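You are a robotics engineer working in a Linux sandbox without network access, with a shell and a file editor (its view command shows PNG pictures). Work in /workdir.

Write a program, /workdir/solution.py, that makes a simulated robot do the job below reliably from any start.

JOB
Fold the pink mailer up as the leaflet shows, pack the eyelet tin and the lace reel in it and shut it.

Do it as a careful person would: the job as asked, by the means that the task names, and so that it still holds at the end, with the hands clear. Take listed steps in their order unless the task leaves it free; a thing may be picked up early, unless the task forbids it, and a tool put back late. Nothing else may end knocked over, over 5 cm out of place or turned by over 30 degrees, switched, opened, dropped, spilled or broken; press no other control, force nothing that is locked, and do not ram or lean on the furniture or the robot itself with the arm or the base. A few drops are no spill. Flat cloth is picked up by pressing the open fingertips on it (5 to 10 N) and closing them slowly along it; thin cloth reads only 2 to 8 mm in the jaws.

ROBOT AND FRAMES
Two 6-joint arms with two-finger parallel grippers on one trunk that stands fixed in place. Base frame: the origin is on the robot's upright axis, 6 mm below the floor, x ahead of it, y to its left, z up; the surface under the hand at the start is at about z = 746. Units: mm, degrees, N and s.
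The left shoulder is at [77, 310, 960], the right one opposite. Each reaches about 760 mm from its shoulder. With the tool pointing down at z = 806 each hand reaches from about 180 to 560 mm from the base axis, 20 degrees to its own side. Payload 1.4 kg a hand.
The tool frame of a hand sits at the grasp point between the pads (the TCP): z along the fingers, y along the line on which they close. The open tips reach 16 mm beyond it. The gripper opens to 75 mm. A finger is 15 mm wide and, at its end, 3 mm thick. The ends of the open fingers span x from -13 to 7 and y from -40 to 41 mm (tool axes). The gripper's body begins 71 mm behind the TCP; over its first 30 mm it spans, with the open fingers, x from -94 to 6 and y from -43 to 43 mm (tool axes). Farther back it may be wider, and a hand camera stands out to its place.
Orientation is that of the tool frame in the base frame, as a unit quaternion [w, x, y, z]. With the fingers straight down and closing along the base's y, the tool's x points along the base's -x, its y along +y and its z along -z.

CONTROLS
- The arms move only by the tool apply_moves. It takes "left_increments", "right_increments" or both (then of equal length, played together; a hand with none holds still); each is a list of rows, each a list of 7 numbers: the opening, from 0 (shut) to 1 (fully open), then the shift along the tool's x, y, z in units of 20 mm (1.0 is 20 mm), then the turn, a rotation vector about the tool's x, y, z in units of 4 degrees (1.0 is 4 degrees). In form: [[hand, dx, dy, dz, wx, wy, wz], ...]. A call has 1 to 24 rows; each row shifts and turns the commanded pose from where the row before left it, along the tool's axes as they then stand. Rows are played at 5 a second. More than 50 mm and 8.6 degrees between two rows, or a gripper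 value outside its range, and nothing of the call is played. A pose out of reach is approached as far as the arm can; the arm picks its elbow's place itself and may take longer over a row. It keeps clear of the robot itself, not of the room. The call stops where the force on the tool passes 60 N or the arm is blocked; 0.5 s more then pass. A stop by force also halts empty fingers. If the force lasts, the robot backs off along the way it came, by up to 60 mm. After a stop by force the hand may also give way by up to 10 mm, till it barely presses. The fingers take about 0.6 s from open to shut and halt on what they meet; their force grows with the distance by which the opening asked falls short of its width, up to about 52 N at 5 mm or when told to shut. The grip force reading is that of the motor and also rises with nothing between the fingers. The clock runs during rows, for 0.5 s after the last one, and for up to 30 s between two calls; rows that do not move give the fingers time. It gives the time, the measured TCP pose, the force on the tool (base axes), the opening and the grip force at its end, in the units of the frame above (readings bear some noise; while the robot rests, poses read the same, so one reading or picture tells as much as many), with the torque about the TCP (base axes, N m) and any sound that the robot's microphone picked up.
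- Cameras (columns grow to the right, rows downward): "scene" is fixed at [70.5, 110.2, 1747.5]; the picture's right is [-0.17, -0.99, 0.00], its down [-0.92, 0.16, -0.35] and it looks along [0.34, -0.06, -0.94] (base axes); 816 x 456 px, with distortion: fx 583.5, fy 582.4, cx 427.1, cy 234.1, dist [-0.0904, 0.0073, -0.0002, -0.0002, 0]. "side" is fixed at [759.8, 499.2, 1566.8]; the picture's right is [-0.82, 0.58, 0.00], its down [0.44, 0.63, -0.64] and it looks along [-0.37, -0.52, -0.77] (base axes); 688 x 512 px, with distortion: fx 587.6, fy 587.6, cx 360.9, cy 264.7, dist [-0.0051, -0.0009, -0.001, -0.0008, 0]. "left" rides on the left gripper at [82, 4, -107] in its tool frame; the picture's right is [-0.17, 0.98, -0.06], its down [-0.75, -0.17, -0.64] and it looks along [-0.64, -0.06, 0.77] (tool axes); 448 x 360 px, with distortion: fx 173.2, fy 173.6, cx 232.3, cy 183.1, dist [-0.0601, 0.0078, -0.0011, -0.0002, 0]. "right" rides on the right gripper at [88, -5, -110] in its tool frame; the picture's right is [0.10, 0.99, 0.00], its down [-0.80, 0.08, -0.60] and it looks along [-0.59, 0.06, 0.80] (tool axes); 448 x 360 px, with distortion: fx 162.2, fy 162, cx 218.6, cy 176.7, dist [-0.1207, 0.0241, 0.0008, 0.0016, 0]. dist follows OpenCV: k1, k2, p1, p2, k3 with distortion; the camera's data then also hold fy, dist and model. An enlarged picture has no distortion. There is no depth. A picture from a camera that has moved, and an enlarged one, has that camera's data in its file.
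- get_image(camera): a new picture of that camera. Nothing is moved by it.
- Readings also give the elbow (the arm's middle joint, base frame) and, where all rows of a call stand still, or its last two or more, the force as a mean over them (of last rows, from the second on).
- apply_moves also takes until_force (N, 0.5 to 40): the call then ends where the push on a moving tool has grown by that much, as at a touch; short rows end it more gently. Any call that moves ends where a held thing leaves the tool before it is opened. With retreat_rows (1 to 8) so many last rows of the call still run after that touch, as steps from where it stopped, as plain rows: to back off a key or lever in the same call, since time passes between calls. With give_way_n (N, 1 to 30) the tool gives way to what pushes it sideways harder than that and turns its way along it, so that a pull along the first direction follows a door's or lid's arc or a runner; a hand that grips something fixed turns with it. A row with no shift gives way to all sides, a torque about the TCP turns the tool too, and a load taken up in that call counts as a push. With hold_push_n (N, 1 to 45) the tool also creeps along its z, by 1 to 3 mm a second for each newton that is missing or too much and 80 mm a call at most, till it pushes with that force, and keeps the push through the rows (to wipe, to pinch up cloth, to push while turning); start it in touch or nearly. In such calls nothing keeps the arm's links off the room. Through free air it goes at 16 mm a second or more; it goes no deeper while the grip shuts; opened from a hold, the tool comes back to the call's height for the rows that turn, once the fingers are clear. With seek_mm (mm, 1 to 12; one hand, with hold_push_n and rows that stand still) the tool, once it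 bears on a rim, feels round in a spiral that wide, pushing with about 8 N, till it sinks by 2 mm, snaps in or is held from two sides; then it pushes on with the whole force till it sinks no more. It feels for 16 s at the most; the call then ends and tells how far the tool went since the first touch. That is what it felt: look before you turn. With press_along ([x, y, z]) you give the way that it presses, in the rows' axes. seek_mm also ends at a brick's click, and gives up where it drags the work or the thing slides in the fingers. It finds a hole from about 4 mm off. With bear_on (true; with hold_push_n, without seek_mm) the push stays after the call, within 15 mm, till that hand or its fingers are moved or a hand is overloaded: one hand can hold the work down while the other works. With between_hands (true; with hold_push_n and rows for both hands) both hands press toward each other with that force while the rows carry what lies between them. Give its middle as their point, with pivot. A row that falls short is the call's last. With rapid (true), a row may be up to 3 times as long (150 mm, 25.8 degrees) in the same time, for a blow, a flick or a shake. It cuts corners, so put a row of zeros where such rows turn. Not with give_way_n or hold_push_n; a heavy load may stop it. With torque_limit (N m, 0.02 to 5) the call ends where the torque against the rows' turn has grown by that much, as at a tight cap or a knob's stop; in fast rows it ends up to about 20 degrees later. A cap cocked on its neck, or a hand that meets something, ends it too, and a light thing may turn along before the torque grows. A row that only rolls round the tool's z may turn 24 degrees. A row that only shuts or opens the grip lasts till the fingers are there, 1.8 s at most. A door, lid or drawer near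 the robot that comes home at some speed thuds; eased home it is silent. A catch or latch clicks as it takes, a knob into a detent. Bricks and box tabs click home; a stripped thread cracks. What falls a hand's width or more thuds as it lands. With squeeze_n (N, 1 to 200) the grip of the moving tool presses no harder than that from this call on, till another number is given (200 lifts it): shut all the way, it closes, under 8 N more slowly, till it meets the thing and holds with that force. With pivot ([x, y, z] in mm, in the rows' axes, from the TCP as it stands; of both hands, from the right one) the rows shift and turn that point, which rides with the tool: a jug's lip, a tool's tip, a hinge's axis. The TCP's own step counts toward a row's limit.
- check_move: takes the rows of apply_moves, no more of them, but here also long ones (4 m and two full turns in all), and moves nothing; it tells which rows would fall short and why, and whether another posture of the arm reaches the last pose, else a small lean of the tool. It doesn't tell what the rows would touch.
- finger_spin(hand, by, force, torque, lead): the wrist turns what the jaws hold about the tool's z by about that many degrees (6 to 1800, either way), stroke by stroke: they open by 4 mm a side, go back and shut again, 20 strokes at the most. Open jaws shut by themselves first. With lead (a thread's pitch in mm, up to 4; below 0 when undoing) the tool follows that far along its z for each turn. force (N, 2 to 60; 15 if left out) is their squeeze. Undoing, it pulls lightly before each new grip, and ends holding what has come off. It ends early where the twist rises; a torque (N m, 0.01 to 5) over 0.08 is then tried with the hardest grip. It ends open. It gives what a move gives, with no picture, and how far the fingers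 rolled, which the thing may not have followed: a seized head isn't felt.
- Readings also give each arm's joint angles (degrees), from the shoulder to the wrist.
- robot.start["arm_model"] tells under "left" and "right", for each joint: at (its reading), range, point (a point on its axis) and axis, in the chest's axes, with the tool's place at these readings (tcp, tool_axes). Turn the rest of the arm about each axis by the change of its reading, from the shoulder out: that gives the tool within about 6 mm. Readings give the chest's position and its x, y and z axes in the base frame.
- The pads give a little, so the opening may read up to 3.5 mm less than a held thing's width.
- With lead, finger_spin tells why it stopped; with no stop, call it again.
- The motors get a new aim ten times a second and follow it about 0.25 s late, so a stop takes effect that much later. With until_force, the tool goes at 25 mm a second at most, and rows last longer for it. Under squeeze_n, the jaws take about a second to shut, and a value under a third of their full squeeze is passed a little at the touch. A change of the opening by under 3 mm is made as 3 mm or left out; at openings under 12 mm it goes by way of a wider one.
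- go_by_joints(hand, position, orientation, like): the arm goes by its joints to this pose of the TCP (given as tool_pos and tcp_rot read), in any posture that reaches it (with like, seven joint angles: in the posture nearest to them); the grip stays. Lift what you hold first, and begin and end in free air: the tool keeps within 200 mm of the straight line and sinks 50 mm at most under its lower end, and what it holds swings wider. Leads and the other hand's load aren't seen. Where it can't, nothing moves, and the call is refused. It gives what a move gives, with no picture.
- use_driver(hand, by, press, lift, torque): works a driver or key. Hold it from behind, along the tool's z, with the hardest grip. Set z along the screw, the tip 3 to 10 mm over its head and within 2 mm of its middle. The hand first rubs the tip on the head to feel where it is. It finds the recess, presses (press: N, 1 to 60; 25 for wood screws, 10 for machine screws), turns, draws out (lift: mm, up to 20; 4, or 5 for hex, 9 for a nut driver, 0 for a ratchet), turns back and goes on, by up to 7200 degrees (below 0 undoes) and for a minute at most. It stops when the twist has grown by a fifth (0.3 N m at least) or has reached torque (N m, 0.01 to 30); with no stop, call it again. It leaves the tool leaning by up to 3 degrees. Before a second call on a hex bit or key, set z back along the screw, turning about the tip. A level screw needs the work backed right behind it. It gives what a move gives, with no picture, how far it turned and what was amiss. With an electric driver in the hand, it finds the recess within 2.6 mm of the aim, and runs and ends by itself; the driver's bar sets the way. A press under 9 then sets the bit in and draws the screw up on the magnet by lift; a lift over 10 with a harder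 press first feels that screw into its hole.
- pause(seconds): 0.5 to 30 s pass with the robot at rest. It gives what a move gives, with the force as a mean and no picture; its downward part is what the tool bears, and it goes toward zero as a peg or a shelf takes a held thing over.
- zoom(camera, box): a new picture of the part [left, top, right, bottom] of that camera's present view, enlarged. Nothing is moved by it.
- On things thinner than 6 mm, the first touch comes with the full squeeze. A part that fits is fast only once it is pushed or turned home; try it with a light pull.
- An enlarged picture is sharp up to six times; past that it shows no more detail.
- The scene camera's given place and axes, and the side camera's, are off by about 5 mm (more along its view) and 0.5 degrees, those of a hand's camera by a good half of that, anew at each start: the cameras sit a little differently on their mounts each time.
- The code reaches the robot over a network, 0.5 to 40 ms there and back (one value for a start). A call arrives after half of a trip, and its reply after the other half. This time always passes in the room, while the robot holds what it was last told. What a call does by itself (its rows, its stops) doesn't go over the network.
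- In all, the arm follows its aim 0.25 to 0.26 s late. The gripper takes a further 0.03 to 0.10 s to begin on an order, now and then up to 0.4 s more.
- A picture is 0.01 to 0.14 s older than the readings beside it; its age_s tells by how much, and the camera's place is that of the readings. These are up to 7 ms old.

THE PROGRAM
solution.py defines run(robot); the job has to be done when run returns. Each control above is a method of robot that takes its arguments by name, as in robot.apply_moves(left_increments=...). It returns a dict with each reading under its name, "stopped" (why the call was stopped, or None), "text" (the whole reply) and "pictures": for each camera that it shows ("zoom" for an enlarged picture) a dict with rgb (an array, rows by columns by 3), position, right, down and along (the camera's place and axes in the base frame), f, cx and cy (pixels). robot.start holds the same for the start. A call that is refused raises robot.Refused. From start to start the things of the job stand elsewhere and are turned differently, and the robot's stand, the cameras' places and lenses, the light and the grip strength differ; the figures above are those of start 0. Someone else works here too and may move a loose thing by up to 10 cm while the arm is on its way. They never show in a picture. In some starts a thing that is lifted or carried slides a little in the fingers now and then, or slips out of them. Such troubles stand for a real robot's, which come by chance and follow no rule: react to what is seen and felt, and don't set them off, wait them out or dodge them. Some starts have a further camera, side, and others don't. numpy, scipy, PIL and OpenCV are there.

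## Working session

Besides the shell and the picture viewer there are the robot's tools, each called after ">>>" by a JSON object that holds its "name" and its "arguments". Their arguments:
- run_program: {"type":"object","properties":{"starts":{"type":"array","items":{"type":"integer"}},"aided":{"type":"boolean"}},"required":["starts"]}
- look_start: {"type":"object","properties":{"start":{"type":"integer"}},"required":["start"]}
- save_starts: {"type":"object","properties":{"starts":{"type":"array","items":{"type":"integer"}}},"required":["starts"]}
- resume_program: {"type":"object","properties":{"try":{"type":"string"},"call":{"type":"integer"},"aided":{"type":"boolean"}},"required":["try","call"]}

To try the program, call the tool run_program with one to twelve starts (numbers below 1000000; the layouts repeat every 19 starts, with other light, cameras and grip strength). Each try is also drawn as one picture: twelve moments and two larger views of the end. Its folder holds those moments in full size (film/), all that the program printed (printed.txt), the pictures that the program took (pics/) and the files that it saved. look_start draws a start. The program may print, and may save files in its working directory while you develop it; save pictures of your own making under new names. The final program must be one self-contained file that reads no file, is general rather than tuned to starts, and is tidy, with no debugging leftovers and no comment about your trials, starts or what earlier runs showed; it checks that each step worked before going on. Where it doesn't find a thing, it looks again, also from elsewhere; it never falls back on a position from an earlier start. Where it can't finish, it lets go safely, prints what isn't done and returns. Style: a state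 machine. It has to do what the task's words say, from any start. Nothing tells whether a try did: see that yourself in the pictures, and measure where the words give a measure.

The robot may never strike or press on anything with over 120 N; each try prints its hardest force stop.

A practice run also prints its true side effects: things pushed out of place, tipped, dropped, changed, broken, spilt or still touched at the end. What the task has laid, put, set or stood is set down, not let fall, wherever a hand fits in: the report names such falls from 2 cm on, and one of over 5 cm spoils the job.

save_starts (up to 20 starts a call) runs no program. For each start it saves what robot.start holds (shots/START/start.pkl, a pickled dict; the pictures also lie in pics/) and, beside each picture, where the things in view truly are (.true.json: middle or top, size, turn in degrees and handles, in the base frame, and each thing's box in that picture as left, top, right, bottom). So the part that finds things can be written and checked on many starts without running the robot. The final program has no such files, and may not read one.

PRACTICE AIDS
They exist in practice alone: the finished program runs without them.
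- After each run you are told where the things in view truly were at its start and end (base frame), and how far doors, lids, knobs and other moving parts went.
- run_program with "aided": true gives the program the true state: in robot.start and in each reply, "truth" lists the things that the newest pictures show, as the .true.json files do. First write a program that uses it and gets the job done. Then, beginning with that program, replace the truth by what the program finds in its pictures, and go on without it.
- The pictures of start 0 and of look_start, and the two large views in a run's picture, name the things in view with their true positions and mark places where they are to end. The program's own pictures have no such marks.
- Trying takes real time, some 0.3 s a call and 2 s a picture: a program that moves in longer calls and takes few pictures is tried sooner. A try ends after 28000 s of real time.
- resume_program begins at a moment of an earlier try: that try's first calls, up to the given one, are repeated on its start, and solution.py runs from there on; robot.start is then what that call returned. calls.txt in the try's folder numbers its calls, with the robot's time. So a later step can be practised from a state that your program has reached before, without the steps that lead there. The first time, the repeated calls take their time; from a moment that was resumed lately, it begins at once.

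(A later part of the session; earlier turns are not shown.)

>>> {"name": "run_program", "arguments": {"starts": [133,39,66,51,52,54,55,41,42,46,40,75], "aided": true}}

```text
start 133: the program ran to its end; ended at 980 s after 432 calls; force stops 0; side effects: none; picture: runs/118_start133/film.png
truly, at the start (base frame, mm): pink mailer middle [334.0, -16.0, 748.0], turned -101.0 degrees; eyelet tin middle [511.0, 215.0, 754.0], turned -42.0 degrees; pink mailer inside top [338.0, -17.0, 749.0], turned -101.0 degrees; lace reel middle [435.0, -224.0, 755.0], turned 5.0 degrees; spacer strip middle [227.0, 436.0, 759.0], turned 12.0 degrees; board rest middle [239.0, 494.0, 752.0], turned -6.0 degrees; spacer strip middle [240.0, 534.0, 759.0], turned -12.0 degrees; spacer strip middle [237.0, 389.0, 759.0], turned 12.0 degrees; spacer strip middle [178.0, 485.0, 755.0], turned -26.0 degrees; book back board middle [359.0, 513.0, 769.0], turned -78.0 degrees; spacer strip middle [197.0, 577.0, 756.0], turned 12.0 degrees; book page middle [276.0, 301.0, 760.0], turned -78.0 degrees; book page middle [356.0, 318.0, 760.0], turned -78.0 degrees; board rest middle [316.0, 310.0, 751.0], turned -78.0 degrees; thumb nut middle [421.0, 359.0, 752.0], turned 143.0 degrees; yellow baby t-shirt middle [488.0, -456.0, 768.0], its own corners (two of the hem, then the upper outer ends) [[445.0, -546.0, 748.0], [491.0, -521.0, 768.0], [596.0, -514.0, 749.0], [432.0, -373.0, 747.0]], the middle of its top edge [579.0, -466.0, 754.0], 26% lying open
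truly, at the end (base frame, mm): pink mailer middle [376.0, -13.0, 748.0], turned -89.0 degrees; eyelet tin middle [373.0, 14.0, 757.0], turned 0.0 degrees; pink mailer inside top [380.0, -13.0, 749.0], turned -89.0 degrees; lace reel middle [376.0, -44.0, 758.0], turned 1.0 degrees; book page middle [356.0, 318.0, 760.0], turned -78.0 degrees; thumb nut middle [466.0, 308.0, 752.0], turned 102.0 degrees; board rest middle [316.0, 310.0, 751.0], turned -78.0 degrees; pink mailer left wall top middle [375.0, 62.0, 809.0], turned to 94.7 degrees (shut 90.0, open 0.0); pink mailer right wall top middle [378.0, -89.0, 809.0], turned to 87.9 degrees (shut 90.0, open 0.0); thumb nut middle [421.0, 359.0, 752.0], turned 143.0 degrees; book page middle [276.0, 301.0, 760.0], turned -78.0 degrees; pink mailer left outer wall middle [375.0, 65.0, 779.0], turned to 89.6 degrees (shut 90.0, open 0.0); pink mailer right outer wall middle [378.0, -92.0, 779.0], turned to 89.5 degrees (shut 90.0, open 0.0); pink mailer left back ear middle [402.0, 62.0, 776.0], turned to 89.4 degrees (shut 90.0, open 0.0); pink mailer right back ear middle [405.0, -88.0, 776.0], turned to 89.4 degrees (shut 90.0, open 0.0); pink mailer left inner wall middle [375.0, 58.0, 779.0], turned to 84.6 degrees (shut 90.0, open 0.0)
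truly, parts that move: pink mailer left inner wall turns from 90 (shut) to 0 (open) degrees: -0 at the start, -0 to 110.1 on the way, 84.6 at the end; pink mailer left wall top turns from 90 (shut) to 0 (open) degrees: -0 at the start, -0 to 95.7 on the way, 94.7 at the end; pink mailer left outer wall turns from 90 (shut) to 0 (open) degrees: -0 at the start, -0 to 90.8 on the way, 89.6 at the end; pink mailer left back ear turns from 90 (shut) to 0 (open) degrees: 0 at the start, 0 to 172 on the way, 89.4 at the end; pink mailer left front ear turns from 90 (shut) to 0 (open) degrees: -0 at the start, -21.9 to 172 on the way, 89.4 at the end; pink mailer left lid wing turns from 90 (shut) to 0 (open) degrees: 0 at the start, -1.2 to 164.2 on the way, 90.8 at the end; pink mailer back wall turns from 90 (shut) to 0 (open) degrees: -0 at the start, -0 to 91.3 on the way, 91.3 at the end; pink mailer lid turns from 90 (shut) to 0 (open) degrees: -0 at the start, -5.7 to 91.5 on the way, 91.5 at the end
left: [] front=89 back=91 lid=92 flap=88 lfe=89 lbe=89 lw=91 lo=90 lt=95 li=85 rfe=89 rbe=89 rw=96 ro=90 rt=88 ri=91

start 39: the program ran to its end; ended at 859 s after 410 calls; force stops 0; side effects: none; picture: runs/118_start39/film.png
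truly, at the start (base frame, mm): pink mailer middle [266.0, 50.0, 742.0], turned -93.0 degrees; eyelet tin middle [370.0, 323.0, 749.0], turned -50.0 degrees; pink mailer inside top [270.0, 50.0, 744.0], turned -93.0 degrees; lace reel middle [392.0, -189.0, 750.0], turned 140.0 degrees; pink mailer right back ear middle [340.0, -50.0, 742.0], turned to 0.0 degrees (shut 90.0, open 0.0); pink mailer right wall top middle [259.0, -92.0, 742.0], turned to -0.0 degrees (shut 90.0, open 0.0); pink mailer right outer wall middle [261.0, -59.0, 742.0], turned to -0.0 degrees (shut 90.0, open 0.0); pink mailer right inner wall middle [258.0, -125.0, 742.0], turned to -0.0 degrees (shut 90.0, open 0.0); pink mailer right lid wing middle [419.0, -46.0, 742.0], turned to 0.0 degrees (shut 90.0, open 0.0); pink mailer left inner wall middle [275.0, 226.0, 742.0], turned to -0.0 degrees (shut 90.0, open 0.0); pink mailer left wall top middle [273.0, 193.0, 742.0], turned to -0.0 degrees (shut 90.0, open 0.0); pink mailer back wall middle [346.0, 46.0, 742.0], turned to -0.0 degrees (shut 90.0, open 0.0); pink mailer left outer wall middle [272.0, 159.0, 742.0], turned to -0.0 degrees (shut 90.0, open 0.0); pink mailer left back ear middle [349.0, 143.0, 742.0], turned to 0.0 degrees (shut 90.0, open 0.0); pink mailer right front ear middle [184.0, -42.0, 742.0], turned to -0.0 degrees (shut 90.0, open 0.0); pink mailer lid middle [424.0, 43.0, 742.0], turned to -0.0 degrees (shut 90.0, open 0.0)
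truly, at the end (base frame, mm): pink mailer middle [436.0, -30.0, 742.0], turned -106.0 degrees; eyelet tin middle [370.0, 323.0, 749.0], turned -50.0 degrees; pink mailer inside top [440.0, -31.0, 744.0], turned -106.0 degrees; lace reel middle [497.0, -288.0, 750.0], turned 125.0 degrees; pink mailer left inner wall middle [468.0, 81.0, 822.0], turned to 1.4 degrees (shut 90.0, open 0.0); pink mailer left wall top middle [470.0, 86.0, 790.0], turned to 52.8 degrees (shut 90.0, open 0.0); pink mailer right inner wall middle [388.0, -199.0, 744.0], turned to 1.0 degrees (shut 90.0, open 0.0); pink mailer right lid wing middle [531.0, -150.0, 821.0], turned to 0.4 degrees (shut 90.0, open 0.0); yellow baby t-shirt middle [341.0, -371.0, 762.0], its own corners (two of the hem, then the upper outer ends) [[293.0, -458.0, 743.0], [340.0, -437.0, 763.0], [446.0, -436.0, 744.0], [291.0, -285.0, 742.0]], the middle of its top edge [431.0, -387.0, 749.0], 26% lying open; mailer leaflet middle [607.0, 201.0, 874.0], turned -71.0 degrees; pink mailer right wall top middle [397.0, -167.0, 743.0], turned to 0.9 degrees (shut 90.0, open 0.0); pink mailer right back ear middle [467.0, -120.0, 778.0], turned to 82.2 degrees (shut 90.0, open 0.0); pink mailer left outer wall middle [464.0, 66.0, 764.0], turned to 45.6 degrees (shut 90.0, open 0.0); pink mailer left front ear middle [426.0, 47.0, 774.0], turned to 100.3 degrees (shut 90.0, open 0.0); pink mailer right outer wall middle [406.0, -135.0, 743.0], turned to 0.1 degrees (shut 90.0, open 0.0); pink mailer right front ear middle [386.0, -92.0, 774.0], turned to 93.6 degrees (shut 90.0, open 0.0)
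truly, parts that move: pink mailer right back ear turns from 90 (shut) to 0 (open) degrees: 0 at the start, 0 to 172 on the way, 82.2 at the end; pink mailer right wall top turns from 90 (shut) to 0 (open) degrees: -0 at the start, -0 to 1.9 on the way, 0.9 at the end; pink mailer right outer wall turns from 90 (shut) to 0 (open) degrees: -0 at the start, -0 to 4.9 on the way, 0.1 at the end; pink mailer right inner wall turns from 90 (shut) to 0 (open) degrees: -0 at the start, -0 to 1.6 on the way, 1 at the end; pink mailer right lid wing turns from 90 (shut) to 0 (open) degrees: 0 at the start, 0 to 0.4 on the way, 0.4 at the end; pink mailer left inner wall turns from 90 (shut) to 0 (open) degrees: -0 at the start, -0 to 11.6 on the way, 1.4 at the end; pink mailer left wall top turns from 90 (shut) to 0 (open) degrees: -0 at the start, -0 to 92.2 on the way, 52.8 at the end; pink mailer back wall turns from 90 (shut) to 0 (open) degrees: -0 at the start, -0.1 to 90.5 on the way, 46.1 at the end
left: ['lock the left inner wall'] front=84 back=46 lfe=100 lbe=91 lo=46 lt=53 rfe=94 rbe=82

start 66: the program ran to its end; ended at 876 s after 404 calls; force stops 0; side effects: none; picture: runs/118_start66/film.png
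truly, at the start (base frame, mm): pink mailer middle [330.0, -178.0, 737.0], turned -107.0 degrees; eyelet tin middle [513.0, -26.0, 744.0], turned 96.0 degrees; pink mailer inside top [334.0, -179.0, 739.0], turned -107.0 degrees; lace reel middle [499.0, -405.0, 745.0], turned -115.0 degrees; yellow baby t-shirt middle [284.0, -576.0, 757.0], its own corners (two of the hem, then the upper outer ends) [[209.0, -641.0, 737.0], [261.0, -637.0, 758.0], [360.0, -672.0, 739.0], [266.0, -478.0, 737.0]], the middle of its top edge [363.0, -621.0, 744.0], 26% lying open; board rest middle [364.0, 350.0, 741.0], turned -30.0 degrees; spacer strip middle [400.0, 349.0, 746.0], turned -11.0 degrees; spacer strip middle [409.0, 410.0, 747.0], turned 0.0 degrees; spacer strip middle [402.0, 312.0, 744.0], turned -24.0 degrees; spacer strip middle [418.0, 438.0, 747.0], turned -11.0 degrees; spacer strip middle [427.0, 482.0, 738.0], turned -11.0 degrees; book page middle [415.0, 206.0, 749.0], turned -120.0 degrees; board rest middle [453.0, 184.0, 741.0], turned -120.0 degrees; book back board middle [551.0, 365.0, 758.0], turned -101.0 degrees; thumb nut middle [539.0, 267.0, 741.0], turned 104.0 degrees; book page middle [490.0, 163.0, 749.0], turned -120.0 degrees
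truly, at the end (base frame, mm): pink mailer middle [403.0, -46.0, 737.0], turned -90.0 degrees; eyelet tin middle [598.0, -355.0, 744.0], turned -5.0 degrees; pink mailer inside top [407.0, -46.0, 739.0], turned -90.0 degrees; lace reel middle [499.0, -405.0, 745.0], turned -115.0 degrees; book page middle [415.0, 206.0, 749.0], turned -120.0 degrees; pink mailer right inner wall middle [402.0, -165.0, 813.0], turned to 1.4 degrees (shut 90.0, open 0.0); board rest middle [453.0, 184.0, 741.0], turned -120.0 degrees; book page middle [490.0, 163.0, 749.0], turned -120.0 degrees; pink mailer right wall top middle [402.0, -170.0, 780.0], turned to 57.0 degrees (shut 90.0, open 0.0); pink mailer right lid wing middle [455.0, -135.0, 845.0], turned to 0.0 degrees (shut 90.0, open 0.0); pink mailer left lid wing middle [455.0, 43.0, 845.0], turned to 0.0 degrees (shut 90.0, open 0.0); spacer strip middle [402.0, 312.0, 744.0], turned -24.0 degrees; pink mailer right outer wall middle [402.0, -148.0, 757.0], turned to 40.3 degrees (shut 90.0, open 0.0); thumb nut middle [539.0, 267.0, 741.0], turned 104.0 degrees; pink mailer left wall top middle [403.0, 29.0, 799.0], turned to 87.0 degrees (shut 90.0, open 0.0); pink mailer right back ear middle [431.0, -117.0, 767.0], turned to 99.4 degrees (shut 90.0, open 0.0)
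truly, parts that move: pink mailer right inner wall turns from 90 (shut) to 0 (open) degrees: -0 at the start, -0 to 13.5 on the way, 1.4 at the end; pink mailer right wall top turns from 90 (shut) to 0 (open) degrees: -0 at the start, -0 to 98.6 on the way, 57 at the end; pink mailer right outer wall turns from 90 (shut) to 0 (open) degrees: -0 at the start, -0 to 90.7 on the way, 40.3 at the end; pink mailer right front ear turns from 90 (shut) to 0 (open) degrees: -0 at the start, -17.9 to 172 on the way, 102.1 at the end; pink mailer right back ear turns from 90 (shut) to 0 (open) degrees: 0 at the start, 0 to 172 on the way, 99.4 at the end; pink mailer left inner wall turns from 90 (shut) to 0 (open) degrees: -0 at the start, -0 to 108.7 on the way, 92.3 at the end; pink mailer left wall top turns from 90 (shut) to 0 (open) degrees: -0 at the start, -0 to 95.1 on the way, 87 at the end; pink mailer left outer wall turns from 90 (shut) to 0 (open) degrees: -0 at the start, -0 to 92 on the way, 89.6 at the end
left: ['raise the right outer wall'] front=88 back=88 lfe=90 lbe=90 lo=90 lt=87 li=92 rfe=102 rbe=99 ro=40 rt=57

start 51: the program ran to its end; ended at 1264 s after 596 calls; force stops 0; side effects: none; picture: runs/118_start51/film.png
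truly, at the start (base frame, mm): pink mailer middle [290.0, 125.0, 746.0], turned -91.0 degrees; eyelet tin middle [420.0, -139.0, 753.0], turned 141.0 degrees; pink mailer inside top [294.0, 125.0, 748.0], turned -91.0 degrees; lace reel middle [412.0, 330.0, 754.0], turned 23.0 degrees; pink mailer left outer wall middle [293.0, 234.0, 746.0], turned to -0.0 degrees (shut 90.0, open 0.0); pink mailer left wall top middle [293.0, 267.0, 746.0], turned to -0.0 degrees (shut 90.0, open 0.0); pink mailer left inner wall middle [294.0, 300.0, 746.0], turned to -0.0 degrees (shut 90.0, open 0.0); pink mailer left back ear middle [370.0, 219.0, 746.0], turned to 0.0 degrees (shut 90.0, open 0.0); pink mailer left front ear middle [214.0, 223.0, 746.0], turned to -0.0 degrees (shut 90.0, open 0.0); yellow baby t-shirt middle [426.0, -325.0, 766.0], its own corners (two of the hem, then the upper outer ends) [[384.0, -416.0, 746.0], [429.0, -391.0, 766.0], [535.0, -382.0, 747.0], [369.0, -243.0, 746.0]], the middle of its top edge [517.0, -335.0, 753.0], 26% lying open; pink mailer back wall middle [370.0, 123.0, 746.0], turned to -0.0 degrees (shut 90.0, open 0.0); pink mailer left lid wing middle [449.0, 210.0, 746.0], turned to 0.0 degrees (shut 90.0, open 0.0); pink mailer front wall middle [211.0, 127.0, 746.0], turned to 0.0 degrees (shut 90.0, open 0.0); book page middle [276.0, 426.0, 758.0], turned -85.0 degrees; board rest middle [234.0, 423.0, 750.0], turned -85.0 degrees; pink mailer lid middle [447.0, 121.0, 746.0], turned to -0.0 degrees (shut 90.0, open 0.0)
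truly, at the end (base frame, mm): pink mailer middle [384.0, 29.0, 746.0], turned -82.0 degrees; eyelet tin middle [381.0, -4.0, 756.0], turned -178.0 degrees; pink mailer inside top [388.0, 30.0, 748.0], turned -82.0 degrees; lace reel middle [384.0, 58.0, 757.0], turned 17.0 degrees; yellow baby t-shirt middle [426.0, -325.0, 766.0], its own corners (two of the hem, then the upper outer ends) [[384.0, -416.0, 746.0], [429.0, -390.0, 766.0], [535.0, -382.0, 748.0], [369.0, -243.0, 746.0]], the middle of its top edge [517.0, -335.0, 753.0], 26% lying open; pink mailer right wall top middle [394.0, -46.0, 807.0], turned to 87.2 degrees (shut 90.0, open 0.0); pink mailer left wall top middle [374.0, 103.0, 807.0], turned to 94.8 degrees (shut 90.0, open 0.0); pink mailer left back ear middle [401.0, 107.0, 775.0], turned to 89.5 degrees (shut 90.0, open 0.0); pink mailer right outer wall middle [395.0, -49.0, 777.0], turned to 89.6 degrees (shut 90.0, open 0.0); pink mailer left outer wall middle [374.0, 107.0, 777.0], turned to 89.6 degrees (shut 90.0, open 0.0); pink mailer right front ear middle [367.0, -49.0, 775.0], turned to 90.0 degrees (shut 90.0, open 0.0); pink mailer right inner wall middle [394.0, -42.0, 778.0], turned to 92.1 degrees (shut 90.0, open 0.0); pink mailer right lid wing middle [393.0, -36.0, 788.0], turned to 95.0 degrees (shut 90.0, open 0.0); pink mailer left inner wall middle [375.0, 100.0, 777.0], turned to 84.5 degrees (shut 90.0, open 0.0); pink mailer right back ear middle [421.0, -42.0, 775.0], turned to 89.9 degrees (shut 90.0, open 0.0); pink mailer left lid wing middle [375.0, 92.0, 788.0], turned to 97.7 degrees (shut 90.0, open 0.0)
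truly, parts that move: pink mailer left outer wall turns from 90 (shut) to 0 (open) degrees: -0 at the start, -0 to 91.6 on the way, 89.6 at the end; pink mailer left wall top turns from 90 (shut) to 0 (open) degrees: -0 at the start, -0 to 95.4 on the way, 94.8 at the end; pink mailer left inner wall turns from 90 (shut) to 0 (open) degrees: -0 at the start, -0 to 109.3 on the way, 84.5 at the end; pink mailer left back ear turns from 90 (shut) to 0 (open) degrees: 0 at the start, 0 to 172 on the way, 89.5 at the end; pink mailer left front ear turns from 90 (shut) to 0 (open) degrees: -0 at the start, -18.3 to 172 on the way, 89.4 at the end; pink mailer back wall turns from 90 (shut) to 0 (open) degrees: -0 at the start, -0 to 91.3 on the way, 91.3 at the end; pink mailer left lid wing turns from 90 (shut) to 0 (open) degrees: 0 at the start, 0 to 172 on the way, 97.7 at the end; pink mailer front wall turns from 90 (shut) to 0 (open) degrees: 0 at the start, 0 to 142.9 on the way, 89.1 at the end
left: [] front=89 back=91 lid=92 flap=88 lfe=89 lbe=90 lw=98 lo=90 lt=95 li=84 rfe=90 rbe=90 rw=95 ro=90 rt=87 ri=92

start 52: the program ran to its end; ended at 1235 s after 577 calls; force stops 0; side effects: none; picture: runs/118_start52/film.png
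truly, at the start (base frame, mm): pink mailer middle [324.0, 67.0, 738.0], turned -96.0 degrees; eyelet tin middle [473.0, -219.0, 746.0], turned -71.0 degrees; pink mailer inside top [328.0, 66.0, 740.0], turned -96.0 degrees; lace reel middle [494.0, 256.0, 745.0], turned 87.0 degrees; yellow baby t-shirt middle [420.0, -442.0, 758.0], its own corners (two of the hem, then the upper outer ends) [[376.0, -532.0, 738.0], [422.0, -508.0, 759.0], [527.0, -502.0, 740.0], [366.0, -359.0, 738.0]], the middle of its top edge [511.0, -454.0, 745.0], 26% lying open; spacer strip middle [173.0, 475.0, 749.0], turned 4.0 degrees; board rest middle [184.0, 506.0, 742.0], turned 24.0 degrees; spacer strip middle [156.0, 511.0, 749.0], turned 3.0 degrees; book back board middle [307.0, 529.0, 760.0], turned -79.0 degrees; spacer strip middle [184.0, 404.0, 747.0], turned 11.0 degrees; spacer strip middle [137.0, 574.0, 749.0], turned 6.0 degrees; spacer strip middle [146.0, 598.0, 749.0], turned 11.0 degrees; thumb nut middle [389.0, 450.0, 743.0], turned 114.0 degrees; book page middle [230.0, 313.0, 750.0], turned -87.0 degrees; thumb nut middle [391.0, 406.0, 743.0], turned 110.0 degrees; board rest middle [277.0, 315.0, 742.0], turned -87.0 degrees
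truly, at the end (base frame, mm): pink mailer middle [396.0, 0.0, 738.0], turned -89.0 degrees; eyelet tin middle [394.0, -30.0, 749.0], turned 2.0 degrees; lace reel middle [395.0, 27.0, 748.0], turned 90.0 degrees; book page middle [324.0, 317.0, 750.0], turned -87.0 degrees; pink mailer right wall top middle [397.0, -76.0, 799.0], turned to 88.6 degrees (shut 90.0, open 0.0); rose button middle [485.0, 363.0, 745.0], turned 158.0 degrees; pink mailer left wall top middle [394.0, 75.0, 799.0], turned to 94.0 degrees (shut 90.0, open 0.0); pink mailer right outer wall middle [398.0, -79.0, 769.0], turned to 89.5 degrees (shut 90.0, open 0.0); pink mailer left outer wall middle [394.0, 78.0, 769.0], turned to 89.6 degrees (shut 90.0, open 0.0); pink mailer right inner wall middle [397.0, -72.0, 770.0], turned to 90.7 degrees (shut 90.0, open 0.0); pink mailer left back ear middle [421.0, 75.0, 767.0], turned to 90.0 degrees (shut 90.0, open 0.0); pink mailer right lid wing middle [399.0, -65.0, 775.0], turned to 96.2 degrees (shut 90.0, open 0.0); pink mailer right front ear middle [369.0, -76.0, 768.0], turned to 89.4 degrees (shut 90.0, open 0.0); pink mailer left inner wall middle [394.0, 71.0, 769.0], turned to 85.3 degrees (shut 90.0, open 0.0); board rest middle [277.0, 315.0, 742.0], turned -87.0 degrees; thumb nut middle [391.0, 406.0, 743.0], turned 110.0 degrees
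truly, parts that move: pink mailer left inner wall turns from 90 (shut) to 0 (open) degrees: -0 at the start, -0 to 109.6 on the way, 85.3 at the end; pink mailer left wall top turns from 90 (shut) to 0 (open) degrees: -0 at the start, -0 to 95.6 on the way, 94 at the end; pink mailer left outer wall turns from 90 (shut) to 0 (open) degrees: -0 at the start, -0.8 to 90.9 on the way, 89.6 at the end; pink mailer left back ear turns from 90 (shut) to 0 (open) degrees: 0 at the start, 0 to 172 on the way, 90 at the end; pink mailer left front ear turns from 90 (shut) to 0 (open) degrees: -0 at the start, -20.3 to 172 on the way, 90.8 at the end; pink mailer left lid wing turns from 90 (shut) to 0 (open) degrees: 0 at the start, -1.4 to 167.5 on the way, 97.3 at the end; pink mailer back wall turns from 90 (shut) to 0 (open) degrees: -0 at the start, -0 to 91.3 on the way, 91.3 at the end; pink mailer lid turns from 90 (shut) to 0 (open) degrees: -0 at the start, -8.9 to 91.5 on the way, 91.5 at the end
left: [] front=89 back=91 lid=92 flap=88 lfe=91 lbe=90 lw=97 lo=90 lt=94 li=85 rfe=89 rbe=89 rw=96 ro=90 rt=89 ri=91

start 54: the program ran to its end; ended at 1073 s after 497 calls; force stops 0; side effects: none; picture: runs/118_start54/film.png
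truly, at the start (base frame, mm): pink mailer middle [435.0, -28.0, 736.0], turned -73.0 degrees; eyelet tin middle [622.0, 224.0, 742.0], turned -160.0 degrees; pink mailer inside top [439.0, -27.0, 737.0], turned -73.0 degrees; lace reel middle [619.0, -188.0, 744.0], turned 49.0 degrees; spacer strip middle [303.0, 453.0, 746.0], turned 18.0 degrees; spacer strip middle [298.0, 478.0, 746.0], turned 11.0 degrees; spacer strip middle [294.0, 517.0, 746.0], turned 0.0 degrees; board rest middle [281.0, 533.0, 739.0], turned 11.0 degrees; book page middle [301.0, 338.0, 748.0], turned -135.0 degrees; spacer strip middle [272.0, 580.0, 746.0], turned 11.0 degrees; yellow baby t-shirt middle [528.0, -412.0, 755.0], its own corners (two of the hem, then the upper outer ends) [[483.0, -501.0, 736.0], [529.0, -478.0, 756.0], [634.0, -473.0, 737.0], [474.0, -328.0, 735.0]], the middle of its top edge [618.0, -425.0, 742.0], 26% lying open; spacer strip middle [264.0, 627.0, 746.0], turned 11.0 degrees; board rest middle [334.0, 304.0, 739.0], turned -135.0 degrees; thumb nut middle [444.0, 424.0, 740.0], turned 156.0 degrees; book back board middle [424.0, 560.0, 758.0], turned -79.0 degrees; book page middle [367.0, 270.0, 748.0], turned -135.0 degrees
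truly, at the end (base frame, mm): pink mailer middle [393.0, -26.0, 736.0], turned -90.0 degrees; eyelet tin middle [401.0, 4.0, 745.0], turned 174.0 degrees; pink mailer inside top [397.0, -26.0, 737.0], turned -90.0 degrees; lace reel middle [388.0, -52.0, 747.0], turned 44.0 degrees; book page middle [367.0, 270.0, 748.0], turned -135.0 degrees; board rest middle [334.0, 304.0, 739.0], turned -135.0 degrees; pink mailer right wall top middle [393.0, -101.0, 797.0], turned to 87.4 degrees (shut 90.0, open 0.0); pink mailer left wall top middle [393.0, 49.0, 796.0], turned to 94.7 degrees (shut 90.0, open 0.0); pink mailer right outer wall middle [393.0, -105.0, 766.0], turned to 89.5 degrees (shut 90.0, open 0.0); pink mailer right back ear middle [420.0, -101.0, 764.0], turned to 89.4 degrees (shut 90.0, open 0.0); pink mailer left outer wall middle [393.0, 52.0, 766.0], turned to 89.6 degrees (shut 90.0, open 0.0); pink mailer left back ear middle [420.0, 49.0, 764.0], turned to 89.4 degrees (shut 90.0, open 0.0); pink mailer right inner wall middle [393.0, -97.0, 767.0], turned to 91.9 degrees (shut 90.0, open 0.0); pink mailer left inner wall middle [393.0, 45.0, 766.0], turned to 84.6 degrees (shut 90.0, open 0.0); pink mailer right lid wing middle [394.0, -90.0, 772.0], turned to 96.8 degrees (shut 90.0, open 0.0); pink mailer left lid wing middle [395.0, 40.0, 772.0], turned to 92.8 degrees (shut 90.0, open 0.0)
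truly, parts that move: pink mailer left inner wall turns from 90 (shut) to 0 (open) degrees: -0 at the start, -0 to 110.1 on the way, 84.6 at the end; pink mailer left wall top turns from 90 (shut) to 0 (open) degrees: -0 at the start, -0.1 to 95.5 on the way, 94.7 at the end; pink mailer left outer wall turns from 90 (shut) to 0 (open) degrees: -0 at the start, -0 to 90.9 on the way, 89.6 at the end; pink mailer left back ear turns from 90 (shut) to 0 (open) degrees: 0 at the start, 0 to 172 on the way, 89.4 at the end; pink mailer left front ear turns from 90 (shut) to 0 (open) degrees: -0 at the start, -16.2 to 172 on the way, 89.4 at the end; pink mailer left lid wing turns from 90 (shut) to 0 (open) degrees: 0 at the start, -1.4 to 167.1 on the way, 92.8 at the end; pink mailer back wall turns from 90 (shut) to 0 (open) degrees: -0 at the start, -0.1 to 91.3 on the way, 91.3 at the end; pink mailer front wall turns from 90 (shut) to 0 (open) degrees: 0 at the start, 0 to 142.2 on the way, 89.1 at the end
left: [] front=89 back=91 lid=92 flap=88 lfe=89 lbe=89 lw=93 lo=90 lt=95 li=85 rfe=89 rbe=89 rw=97 ro=90 rt=87 ri=92

start 55: the program ran to its end; ended at 1071 s after 509 calls; force stops 0; side effects: none; picture: runs/118_start55/film.png
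truly, at the start (base frame, mm): pink mailer middle [390.0, 85.0, 742.0], turned -95.0 degrees; eyelet tin middle [589.0, 230.0, 749.0], turned 172.0 degrees; pink mailer inside top [394.0, 85.0, 743.0], turned -95.0 degrees; lace reel middle [491.0, -199.0, 750.0], turned -46.0 degrees; yellow baby t-shirt middle [426.0, -413.0, 762.0], its own corners (two of the hem, then the upper outer ends) [[361.0, -489.0, 742.0], [412.0, -477.0, 762.0], [515.0, -497.0, 743.0], [393.0, -319.0, 741.0]], the middle of its top edge [511.0, -447.0, 749.0], 26% lying open; spacer strip middle [402.0, 521.0, 753.0], turned -3.0 degrees; spacer strip middle [400.0, 478.0, 747.0], turned -1.0 degrees; spacer strip middle [404.0, 564.0, 753.0], turned -3.0 degrees; book page middle [374.0, 368.0, 754.0], turned -81.0 degrees; spacer strip middle [406.0, 606.0, 753.0], turned -3.0 degrees; board rest middle [409.0, 585.0, 746.0], turned 15.0 degrees; board rest middle [420.0, 376.0, 746.0], turned -81.0 degrees; spacer strip middle [408.0, 648.0, 753.0], turned -3.0 degrees; book page middle [467.0, 384.0, 754.0], turned -81.0 degrees; pink mailer left inner wall middle [406.0, 260.0, 742.0], turned to -0.0 degrees (shut 90.0, open 0.0); pink mailer right inner wall middle [375.0, -90.0, 742.0], turned to -0.0 degrees (shut 90.0, open 0.0)
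truly, at the end (base frame, mm): pink mailer middle [392.0, -23.0, 742.0], turned -90.0 degrees; eyelet tin middle [397.0, 8.0, 752.0], turned 175.0 degrees; pink mailer inside top [396.0, -23.0, 743.0], turned -90.0 degrees; lace reel middle [398.0, -45.0, 753.0], turned -81.0 degrees; pink mailer right wall top middle [392.0, -98.0, 803.0], turned to 88.5 degrees (shut 90.0, open 0.0); pink mailer left wall top middle [391.0, 52.0, 803.0], turned to 94.8 degrees (shut 90.0, open 0.0); yellow baby t-shirt middle [426.0, -413.0, 762.0], its own corners (two of the hem, then the upper outer ends) [[361.0, -489.0, 742.0], [412.0, -477.0, 762.0], [515.0, -497.0, 743.0], [393.0, -319.0, 741.0]], the middle of its top edge [511.0, -447.0, 749.0], 26% lying open; pink mailer right outer wall middle [392.0, -102.0, 773.0], turned to 89.5 degrees (shut 90.0, open 0.0); pink mailer left outer wall middle [391.0, 55.0, 773.0], turned to 89.6 degrees (shut 90.0, open 0.0); book page middle [374.0, 368.0, 754.0], turned -81.0 degrees; pink mailer right back ear middle [419.0, -98.0, 770.0], turned to 89.4 degrees (shut 90.0, open 0.0); pink mailer left back ear middle [418.0, 52.0, 770.0], turned to 89.4 degrees (shut 90.0, open 0.0); pink mailer right inner wall middle [392.0, -95.0, 773.0], turned to 90.9 degrees (shut 90.0, open 0.0); board rest middle [420.0, 376.0, 746.0], turned -81.0 degrees; pink mailer left inner wall middle [391.0, 48.0, 773.0], turned to 84.5 degrees (shut 90.0, open 0.0); pink mailer right lid wing middle [394.0, -87.0, 779.0], turned to 97.5 degrees (shut 90.0, open 0.0)
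truly, parts that move: pink mailer left inner wall turns from 90 (shut) to 0 (open) degrees: -0 at the start, -0.1 to 109.4 on the way, 84.5 at the end; pink mailer right inner wall turns from 90 (shut) to 0 (open) degrees: -0 at the start, -0 to 110.7 on the way, 90.9 at the end; pink mailer left front ear turns from 90 (shut) to 0 (open) degrees: -0 at the start, -17.4 to 172 on the way, 89.4 at the end; pink mailer left wall top turns from 90 (shut) to 0 (open) degrees: -0 at the start, -0.1 to 95.2 on the way, 94.8 at the end; pink mailer left outer wall turns from 90 (shut) to 0 (open) degrees: -0 at the start, -0 to 91.1 on the way, 89.6 at the end; pink mailer left back ear turns from 90 (shut) to 0 (open) degrees: 0 at the start, 0 to 172 on the way, 89.4 at the end; pink mailer left lid wing turns from 90 (shut) to 0 (open) degrees: 0 at the start, -1.5 to 169.4 on the way, 133.7 at the end; pink mailer back wall turns from 90 (shut) to 0 (open) degrees: -0 at the start, -0 to 91.3 on the way, 91.3 at the end
left: [] front=89 back=91 lid=92 flap=88 lfe=89 lbe=89 lw=134 lo=90 lt=95 li=84 rfe=89 rbe=89 rw=98 ro=90 rt=88 ri=91

start 41: the program ran to its end; ended at 541 s after 229 calls; force stops 0; side effects: none; picture: runs/118_start41/film.png
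truly, at the start (base frame, mm): pink mailer middle [363.0, -92.0, 744.0], turned -91.0 degrees; eyelet tin middle [591.0, 98.0, 752.0], turned -33.0 degrees; pink mailer inside top [367.0, -92.0, 746.0], turned -91.0 degrees; lace reel middle [594.0, -360.0, 751.0], turned -3.0 degrees; yellow baby t-shirt middle [322.0, -553.0, 764.0], its own corners (two of the hem, then the upper outer ends) [[243.0, -614.0, 745.0], [295.0, -612.0, 765.0], [392.0, -653.0, 746.0], [309.0, -454.0, 744.0]], the middle of its top edge [398.0, -603.0, 751.0], 26% lying open; board rest middle [461.0, 431.0, 748.0], turned -13.0 degrees; spacer strip middle [488.0, 361.0, 753.0], turned -15.0 degrees; spacer strip middle [500.0, 408.0, 752.0], turned -15.0 degrees; spacer strip middle [494.0, 311.0, 751.0], turned -31.0 degrees; spacer strip middle [529.0, 481.0, 751.0], turned -8.0 degrees; spacer strip middle [525.0, 503.0, 752.0], turned -15.0 degrees; book page middle [438.0, 186.0, 757.0], turned -97.0 degrees; pink mailer right inner wall middle [360.0, -268.0, 744.0], turned to -0.0 degrees (shut 90.0, open 0.0); board rest middle [479.0, 181.0, 748.0], turned -97.0 degrees; pink mailer right wall top middle [360.0, -235.0, 744.0], turned to -0.0 degrees (shut 90.0, open 0.0); book page middle [520.0, 176.0, 757.0], turned -97.0 degrees
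truly, at the end (base frame, mm): pink mailer middle [446.0, -119.0, 744.0], turned -58.0 degrees; eyelet tin middle [599.0, 225.0, 752.0], turned -8.0 degrees; pink mailer inside top [450.0, -117.0, 746.0], turned -58.0 degrees; lace reel middle [594.0, -360.0, 751.0], turned -3.0 degrees; book page middle [440.0, 197.0, 757.0], turned -103.0 degrees; board rest middle [479.0, 187.0, 748.0], turned -103.0 degrees; pink mailer right front ear middle [441.0, -236.0, 767.0], turned to 0.0 degrees (shut 90.0, open 0.0); book page middle [519.0, 178.0, 757.0], turned -103.0 degrees; pink mailer left lid wing middle [513.0, 28.0, 810.0], turned to 0.3 degrees (shut 90.0, open 0.0); pink mailer right wall top middle [523.0, -240.0, 745.0], turned to -0.0 degrees (shut 90.0, open 0.0); pink mailer right inner wall middle [540.0, -268.0, 745.0], turned to -0.0 degrees (shut 90.0, open 0.0); pink mailer right outer wall middle [505.0, -211.0, 745.0], turned to 0.3 degrees (shut 90.0, open 0.0); pink mailer front wall middle [389.0, -155.0, 768.0], turned to 52.1 degrees (shut 90.0, open 0.0); spacer strip middle [494.0, 311.0, 751.0], turned -31.0 degrees; pink mailer left inner wall middle [352.0, 29.0, 745.0], turned to 0.1 degrees (shut 90.0, open 0.0); thumb nut middle [599.0, 162.0, 749.0], turned 55.0 degrees
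truly, parts that move: pink mailer right inner wall turns from 90 (shut) to 0 (open) degrees: -0 at the start, -0 to -0 on the way, -0 at the end; pink mailer right wall top turns from 90 (shut) to 0 (open) degrees: -0 at the start, -0 to -0 on the way, -0 at the end; pink mailer right front ear turns from 90 (shut) to 0 (open) degrees: -0 at the start, -0 to -0 on the way, 0 at the end; pink mailer right outer wall turns from 90 (shut) to 0 (open) degrees: -0 at the start, -0 to 0.7 on the way, 0.3 at the end; pink mailer right back ear turns from 90 (shut) to 0 (open) degrees: 0 at the start, 0 to 172 on the way, 90.2 at the end; pink mailer left inner wall turns from 90 (shut) to 0 (open) degrees: -0 at the start, -0 to 0.1 on the way, 0.1 at the end; pink mailer left wall top turns from 90 (shut) to 0 (open) degrees: -0 at the start, -0 to 0.3 on the way, 0.3 at the end; pink mailer left outer wall turns from 90 (shut) to 0 (open) degrees: -0 at the start, -0 to 0.8 on the way, 0.4 at the end
left: ['stand the front wall up'] front=52 back=38 lbe=102 rbe=90

start 42: the program ran to its end; ended at 1297 s after 627 calls; force stops 0; side effects: none; picture: runs/118_start42/film.png
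truly, at the start (base frame, mm): pink mailer middle [436.0, -11.0, 743.0], turned -81.0 degrees; eyelet tin middle [687.0, 296.0, 750.0], turned -120.0 degrees; pink mailer inside top [440.0, -11.0, 745.0], turned -81.0 degrees; lace reel middle [616.0, -177.0, 751.0], turned -180.0 degrees; spacer strip middle [440.0, 521.0, 754.0], turned -3.0 degrees; spacer strip middle [443.0, 569.0, 754.0], turned -3.0 degrees; board rest middle [422.0, 603.0, 747.0], turned 20.0 degrees; yellow baby t-shirt middle [452.0, -408.0, 763.0], its own corners (two of the hem, then the upper outer ends) [[387.0, -483.0, 743.0], [438.0, -472.0, 763.0], [541.0, -493.0, 745.0], [421.0, -313.0, 743.0]], the middle of its top edge [537.0, -442.0, 750.0], 26% lying open; spacer strip middle [437.0, 474.0, 744.0], turned -3.0 degrees; spacer strip middle [446.0, 617.0, 753.0], turned -4.0 degrees; spacer strip middle [448.0, 665.0, 751.0], turned -4.0 degrees; book page middle [461.0, 335.0, 755.0], turned -114.0 degrees; book back board middle [587.0, 561.0, 765.0], turned -93.0 degrees; board rest middle [502.0, 316.0, 746.0], turned -114.0 degrees; thumb nut middle [582.0, 389.0, 748.0], turned 45.0 degrees; book page middle [543.0, 298.0, 755.0], turned -114.0 degrees
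truly, at the end (base frame, mm): pink mailer middle [385.0, -23.0, 743.0], turned -92.0 degrees; eyelet tin middle [397.0, 7.0, 753.0], turned -4.0 degrees; pink mailer inside top [389.0, -24.0, 745.0], turned -92.0 degrees; lace reel middle [383.0, -54.0, 754.0], turned 171.0 degrees; book page middle [461.0, 335.0, 755.0], turned -114.0 degrees; board rest middle [502.0, 316.0, 746.0], turned -114.0 degrees; pink mailer left wall top middle [387.0, 52.0, 804.0], turned to 94.7 degrees (shut 90.0, open 0.0); yellow baby t-shirt middle [452.0, -408.0, 763.0], its own corners (two of the hem, then the upper outer ends) [[387.0, -483.0, 743.0], [438.0, -472.0, 763.0], [541.0, -493.0, 745.0], [421.0, -313.0, 743.0]], the middle of its top edge [537.0, -442.0, 750.0], 26% lying open; pink mailer right wall top middle [382.0, -99.0, 804.0], turned to 88.9 degrees (shut 90.0, open 0.0); book page middle [543.0, 298.0, 755.0], turned -114.0 degrees; pink mailer left outer wall middle [387.0, 55.0, 774.0], turned to 89.6 degrees (shut 90.0, open 0.0); pink mailer left back ear middle [414.0, 51.0, 772.0], turned to 89.4 degrees (shut 90.0, open 0.0); pink mailer right outer wall middle [382.0, -102.0, 774.0], turned to 89.6 degrees (shut 90.0, open 0.0); pink mailer right back ear middle [409.0, -99.0, 772.0], turned to 89.5 degrees (shut 90.0, open 0.0); pink mailer left inner wall middle [386.0, 48.0, 774.0], turned to 84.6 degrees (shut 90.0, open 0.0); pink mailer left lid wing middle [388.0, 44.0, 780.0], turned to 89.0 degrees (shut 90.0, open 0.0)
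truly, parts that move: pink mailer left inner wall turns from 90 (shut) to 0 (open) degrees: -0 at the start, -0 to 108.9 on the way, 84.6 at the end; pink mailer right inner wall turns from 90 (shut) to 0 (open) degrees: -0 at the start, -0 to 109 on the way, 90.4 at the end; pink mailer left wall top turns from 90 (shut) to 0 (open) degrees: -0 at the start, -0 to 95.2 on the way, 94.7 at the end; pink mailer left outer wall turns from 90 (shut) to 0 (open) degrees: -0 at the start, -0 to 91.3 on the way, 89.6 at the end; pink mailer left back ear turns from 90 (shut) to 0 (open) degrees: 0 at the start, 0 to 172 on the way, 89.4 at the end; pink mailer left front ear turns from 90 (shut) to 0 (open) degrees: -0 at the start, -12.1 to 172 on the way, 89.4 at the end; pink mailer left lid wing turns from 90 (shut) to 0 (open) degrees: 0 at the start, -1.5 to 172 on the way, 89 at the end; pink mailer back wall turns from 90 (shut) to 0 (open) degrees: -0 at the start, -0 to 91.3 on the way, 91.3 at the end
left: [] front=89 back=91 lid=92 flap=88 lfe=89 lbe=89 lw=89 lo=90 lt=95 li=85 rfe=90 rbe=90 rw=94 ro=90 rt=89 ri=90

start 46: the program ran to its end; ended at 1249 s after 568 calls; force stops 0; side effects: none; picture: runs/118_start46/film.png
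truly, at the start (base frame, mm): pink mailer middle [369.0, 134.0, 740.0], turned -69.0 degrees; eyelet tin middle [570.0, 6.0, 746.0], turned -132.0 degrees; pink mailer inside top [373.0, 136.0, 741.0], turned -69.0 degrees; lace reel middle [415.0, 370.0, 747.0], turned 105.0 degrees; pink mailer left inner wall middle [307.0, 299.0, 740.0], turned to -0.0 degrees (shut 90.0, open 0.0); pink mailer left wall top middle [319.0, 268.0, 740.0], turned to -0.0 degrees (shut 90.0, open 0.0); pink mailer left outer wall middle [331.0, 236.0, 740.0], turned to -0.0 degrees (shut 90.0, open 0.0); pink mailer left front ear middle [262.0, 197.0, 740.0], turned to -0.0 degrees (shut 90.0, open 0.0); yellow baby t-shirt middle [484.0, -269.0, 760.0], its own corners (two of the hem, then the upper outer ends) [[443.0, -360.0, 740.0], [488.0, -335.0, 760.0], [593.0, -325.0, 741.0], [426.0, -188.0, 739.0]], the middle of its top edge [575.0, -278.0, 747.0], 26% lying open; pink mailer left back ear middle [408.0, 252.0, 740.0], turned to 0.0 degrees (shut 90.0, open 0.0); book page middle [248.0, 481.0, 751.0], turned -77.0 degrees; pink mailer front wall middle [295.0, 106.0, 740.0], turned to 0.0 degrees (shut 90.0, open 0.0); board rest middle [295.0, 492.0, 743.0], turned -77.0 degrees; book page middle [341.0, 503.0, 751.0], turned -77.0 degrees; pink mailer back wall middle [444.0, 162.0, 740.0], turned to -0.0 degrees (shut 90.0, open 0.0); pink mailer left lid wing middle [485.0, 273.0, 740.0], turned to 0.0 degrees (shut 90.0, open 0.0)
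truly, at the end (base frame, mm): pink mailer middle [391.0, -29.0, 740.0], turned -90.0 degrees; eyelet tin middle [393.0, -1.0, 749.0], turned -179.0 degrees; pink mailer inside top [395.0, -29.0, 741.0], turned -90.0 degrees; lace reel middle [392.0, -57.0, 750.0], turned 95.0 degrees; yellow baby t-shirt middle [484.0, -269.0, 759.0], its own corners (two of the hem, then the upper outer ends) [[443.0, -360.0, 740.0], [488.0, -334.0, 760.0], [593.0, -325.0, 741.0], [427.0, -189.0, 739.0]], the middle of its top edge [575.0, -278.0, 746.0], 26% lying open; pink mailer left wall top middle [390.0, 46.0, 801.0], turned to 94.8 degrees (shut 90.0, open 0.0); pink mailer right wall top middle [391.0, -104.0, 801.0], turned to 87.6 degrees (shut 90.0, open 0.0); pink mailer left outer wall middle [390.0, 50.0, 771.0], turned to 89.6 degrees (shut 90.0, open 0.0); pink mailer right outer wall middle [391.0, -107.0, 771.0], turned to 89.5 degrees (shut 90.0, open 0.0); pink mailer left back ear middle [417.0, 46.0, 768.0], turned to 89.4 degrees (shut 90.0, open 0.0); pink mailer right back ear middle [418.0, -104.0, 768.0], turned to 89.4 degrees (shut 90.0, open 0.0); pink mailer left inner wall middle [390.0, 42.0, 771.0], turned to 84.5 degrees (shut 90.0, open 0.0); pink mailer left lid wing middle [392.0, 38.0, 777.0], turned to 89.0 degrees (shut 90.0, open 0.0); pink mailer right inner wall middle [391.0, -100.0, 772.0], turned to 91.7 degrees (shut 90.0, open 0.0); pink mailer right lid wing middle [392.0, -94.0, 777.0], turned to 94.6 degrees (shut 90.0, open 0.0); pink mailer left front ear middle [362.0, 46.0, 769.0], turned to 89.4 degrees (shut 90.0, open 0.0)
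truly, parts that move: pink mailer left inner wall turns from 90 (shut) to 0 (open) degrees: -0 at the start, -0 to 109.9 on the way, 84.5 at the end; pink mailer left wall top turns from 90 (shut) to 0 (open) degrees: -0 at the start, -0 to 95.3 on the way, 94.8 at the end; pink mailer left outer wall turns from 90 (shut) to 0 (open) degrees: -0 at the start, -0 to 91 on the way, 89.6 at the end; pink mailer left front ear turns from 90 (shut) to 0 (open) degrees: -0 at the start, -21.3 to 172 on the way, 89.4 at the end; pink mailer left back ear turns from 90 (shut) to 0 (open) degrees: 0 at the start, 0 to 172 on the way, 89.4 at the end; pink mailer front wall turns from 90 (shut) to 0 (open) degrees: 0 at the start, 0 to 144.1 on the way, 89.1 at the end; pink mailer back wall turns from 90 (shut) to 0 (open) degrees: -0 at the start, -0 to 91.3 on the way, 91.3 at the end; pink mailer left lid wing turns from 90 (shut) to 0 (open) degrees: 0 at the start, -1.4 to 172 on the way, 89 at the end
left: [] front=89 back=91 lid=92 flap=88 lfe=89 lbe=89 lw=89 lo=90 lt=95 li=84 rfe=89 rbe=89 rw=95 ro=90 rt=88 ri=92

start 40: the program ran to its end; ended at 1157 s after 534 calls; force stops 0; side effects: none; picture: runs/118_start40/film.png
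truly, at the start (base frame, mm): pink mailer middle [381.0, -137.0, 743.0], turned -97.0 degrees; eyelet tin middle [517.0, 48.0, 750.0], turned 59.0 degrees; pink mailer inside top [385.0, -138.0, 744.0], turned -97.0 degrees; lace reel middle [427.0, -336.0, 750.0], turned 111.0 degrees; yellow baby t-shirt middle [326.0, -571.0, 763.0], its own corners (two of the hem, then the upper outer ends) [[250.0, -637.0, 743.0], [302.0, -632.0, 763.0], [402.0, -668.0, 744.0], [307.0, -473.0, 743.0]], the middle of its top edge [405.0, -617.0, 750.0], 26% lying open; spacer strip middle [449.0, 363.0, 754.0], turned -25.0 degrees; spacer strip middle [452.0, 398.0, 754.0], turned -11.0 degrees; spacer strip middle [433.0, 302.0, 752.0], turned -11.0 degrees; board rest middle [473.0, 397.0, 747.0], turned -44.0 degrees; spacer strip middle [471.0, 493.0, 749.0], turned -11.0 degrees; book page middle [427.0, 209.0, 754.0], turned -101.0 degrees; spacer strip middle [513.0, 459.0, 754.0], turned 6.0 degrees; board rest middle [473.0, 200.0, 746.0], turned -101.0 degrees; book page middle [519.0, 190.0, 754.0], turned -101.0 degrees; book back board middle [594.0, 369.0, 765.0], turned -101.0 degrees; book page middle [476.0, 639.0, 755.0], turned -106.0 degrees
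truly, at the end (base frame, mm): pink mailer middle [375.0, -23.0, 743.0], turned -88.0 degrees; eyelet tin middle [373.0, -56.0, 753.0], turned 2.0 degrees; pink mailer inside top [379.0, -23.0, 744.0], turned -88.0 degrees; lace reel middle [375.0, 3.0, 753.0], turned 121.0 degrees; book page middle [427.0, 209.0, 754.0], turned -101.0 degrees; board rest middle [473.0, 200.0, 746.0], turned -101.0 degrees; spacer strip middle [433.0, 302.0, 752.0], turned -11.0 degrees; book page middle [519.0, 190.0, 754.0], turned -101.0 degrees; pink mailer left wall top middle [372.0, 52.0, 804.0], turned to 94.7 degrees (shut 90.0, open 0.0); pink mailer right wall top middle [378.0, -98.0, 804.0], turned to 86.9 degrees (shut 90.0, open 0.0); pink mailer left outer wall middle [372.0, 55.0, 774.0], turned to 89.6 degrees (shut 90.0, open 0.0); pink mailer left back ear middle [399.0, 53.0, 772.0], turned to 89.4 degrees (shut 90.0, open 0.0); spacer strip middle [449.0, 363.0, 754.0], turned -25.0 degrees; pink mailer right outer wall middle [378.0, -102.0, 774.0], turned to 89.6 degrees (shut 90.0, open 0.0); pink mailer left lid wing middle [374.0, 44.0, 780.0], turned to 89.0 degrees (shut 90.0, open 0.0); pink mailer left inner wall middle [372.0, 48.0, 774.0], turned to 84.6 degrees (shut 90.0, open 0.0)
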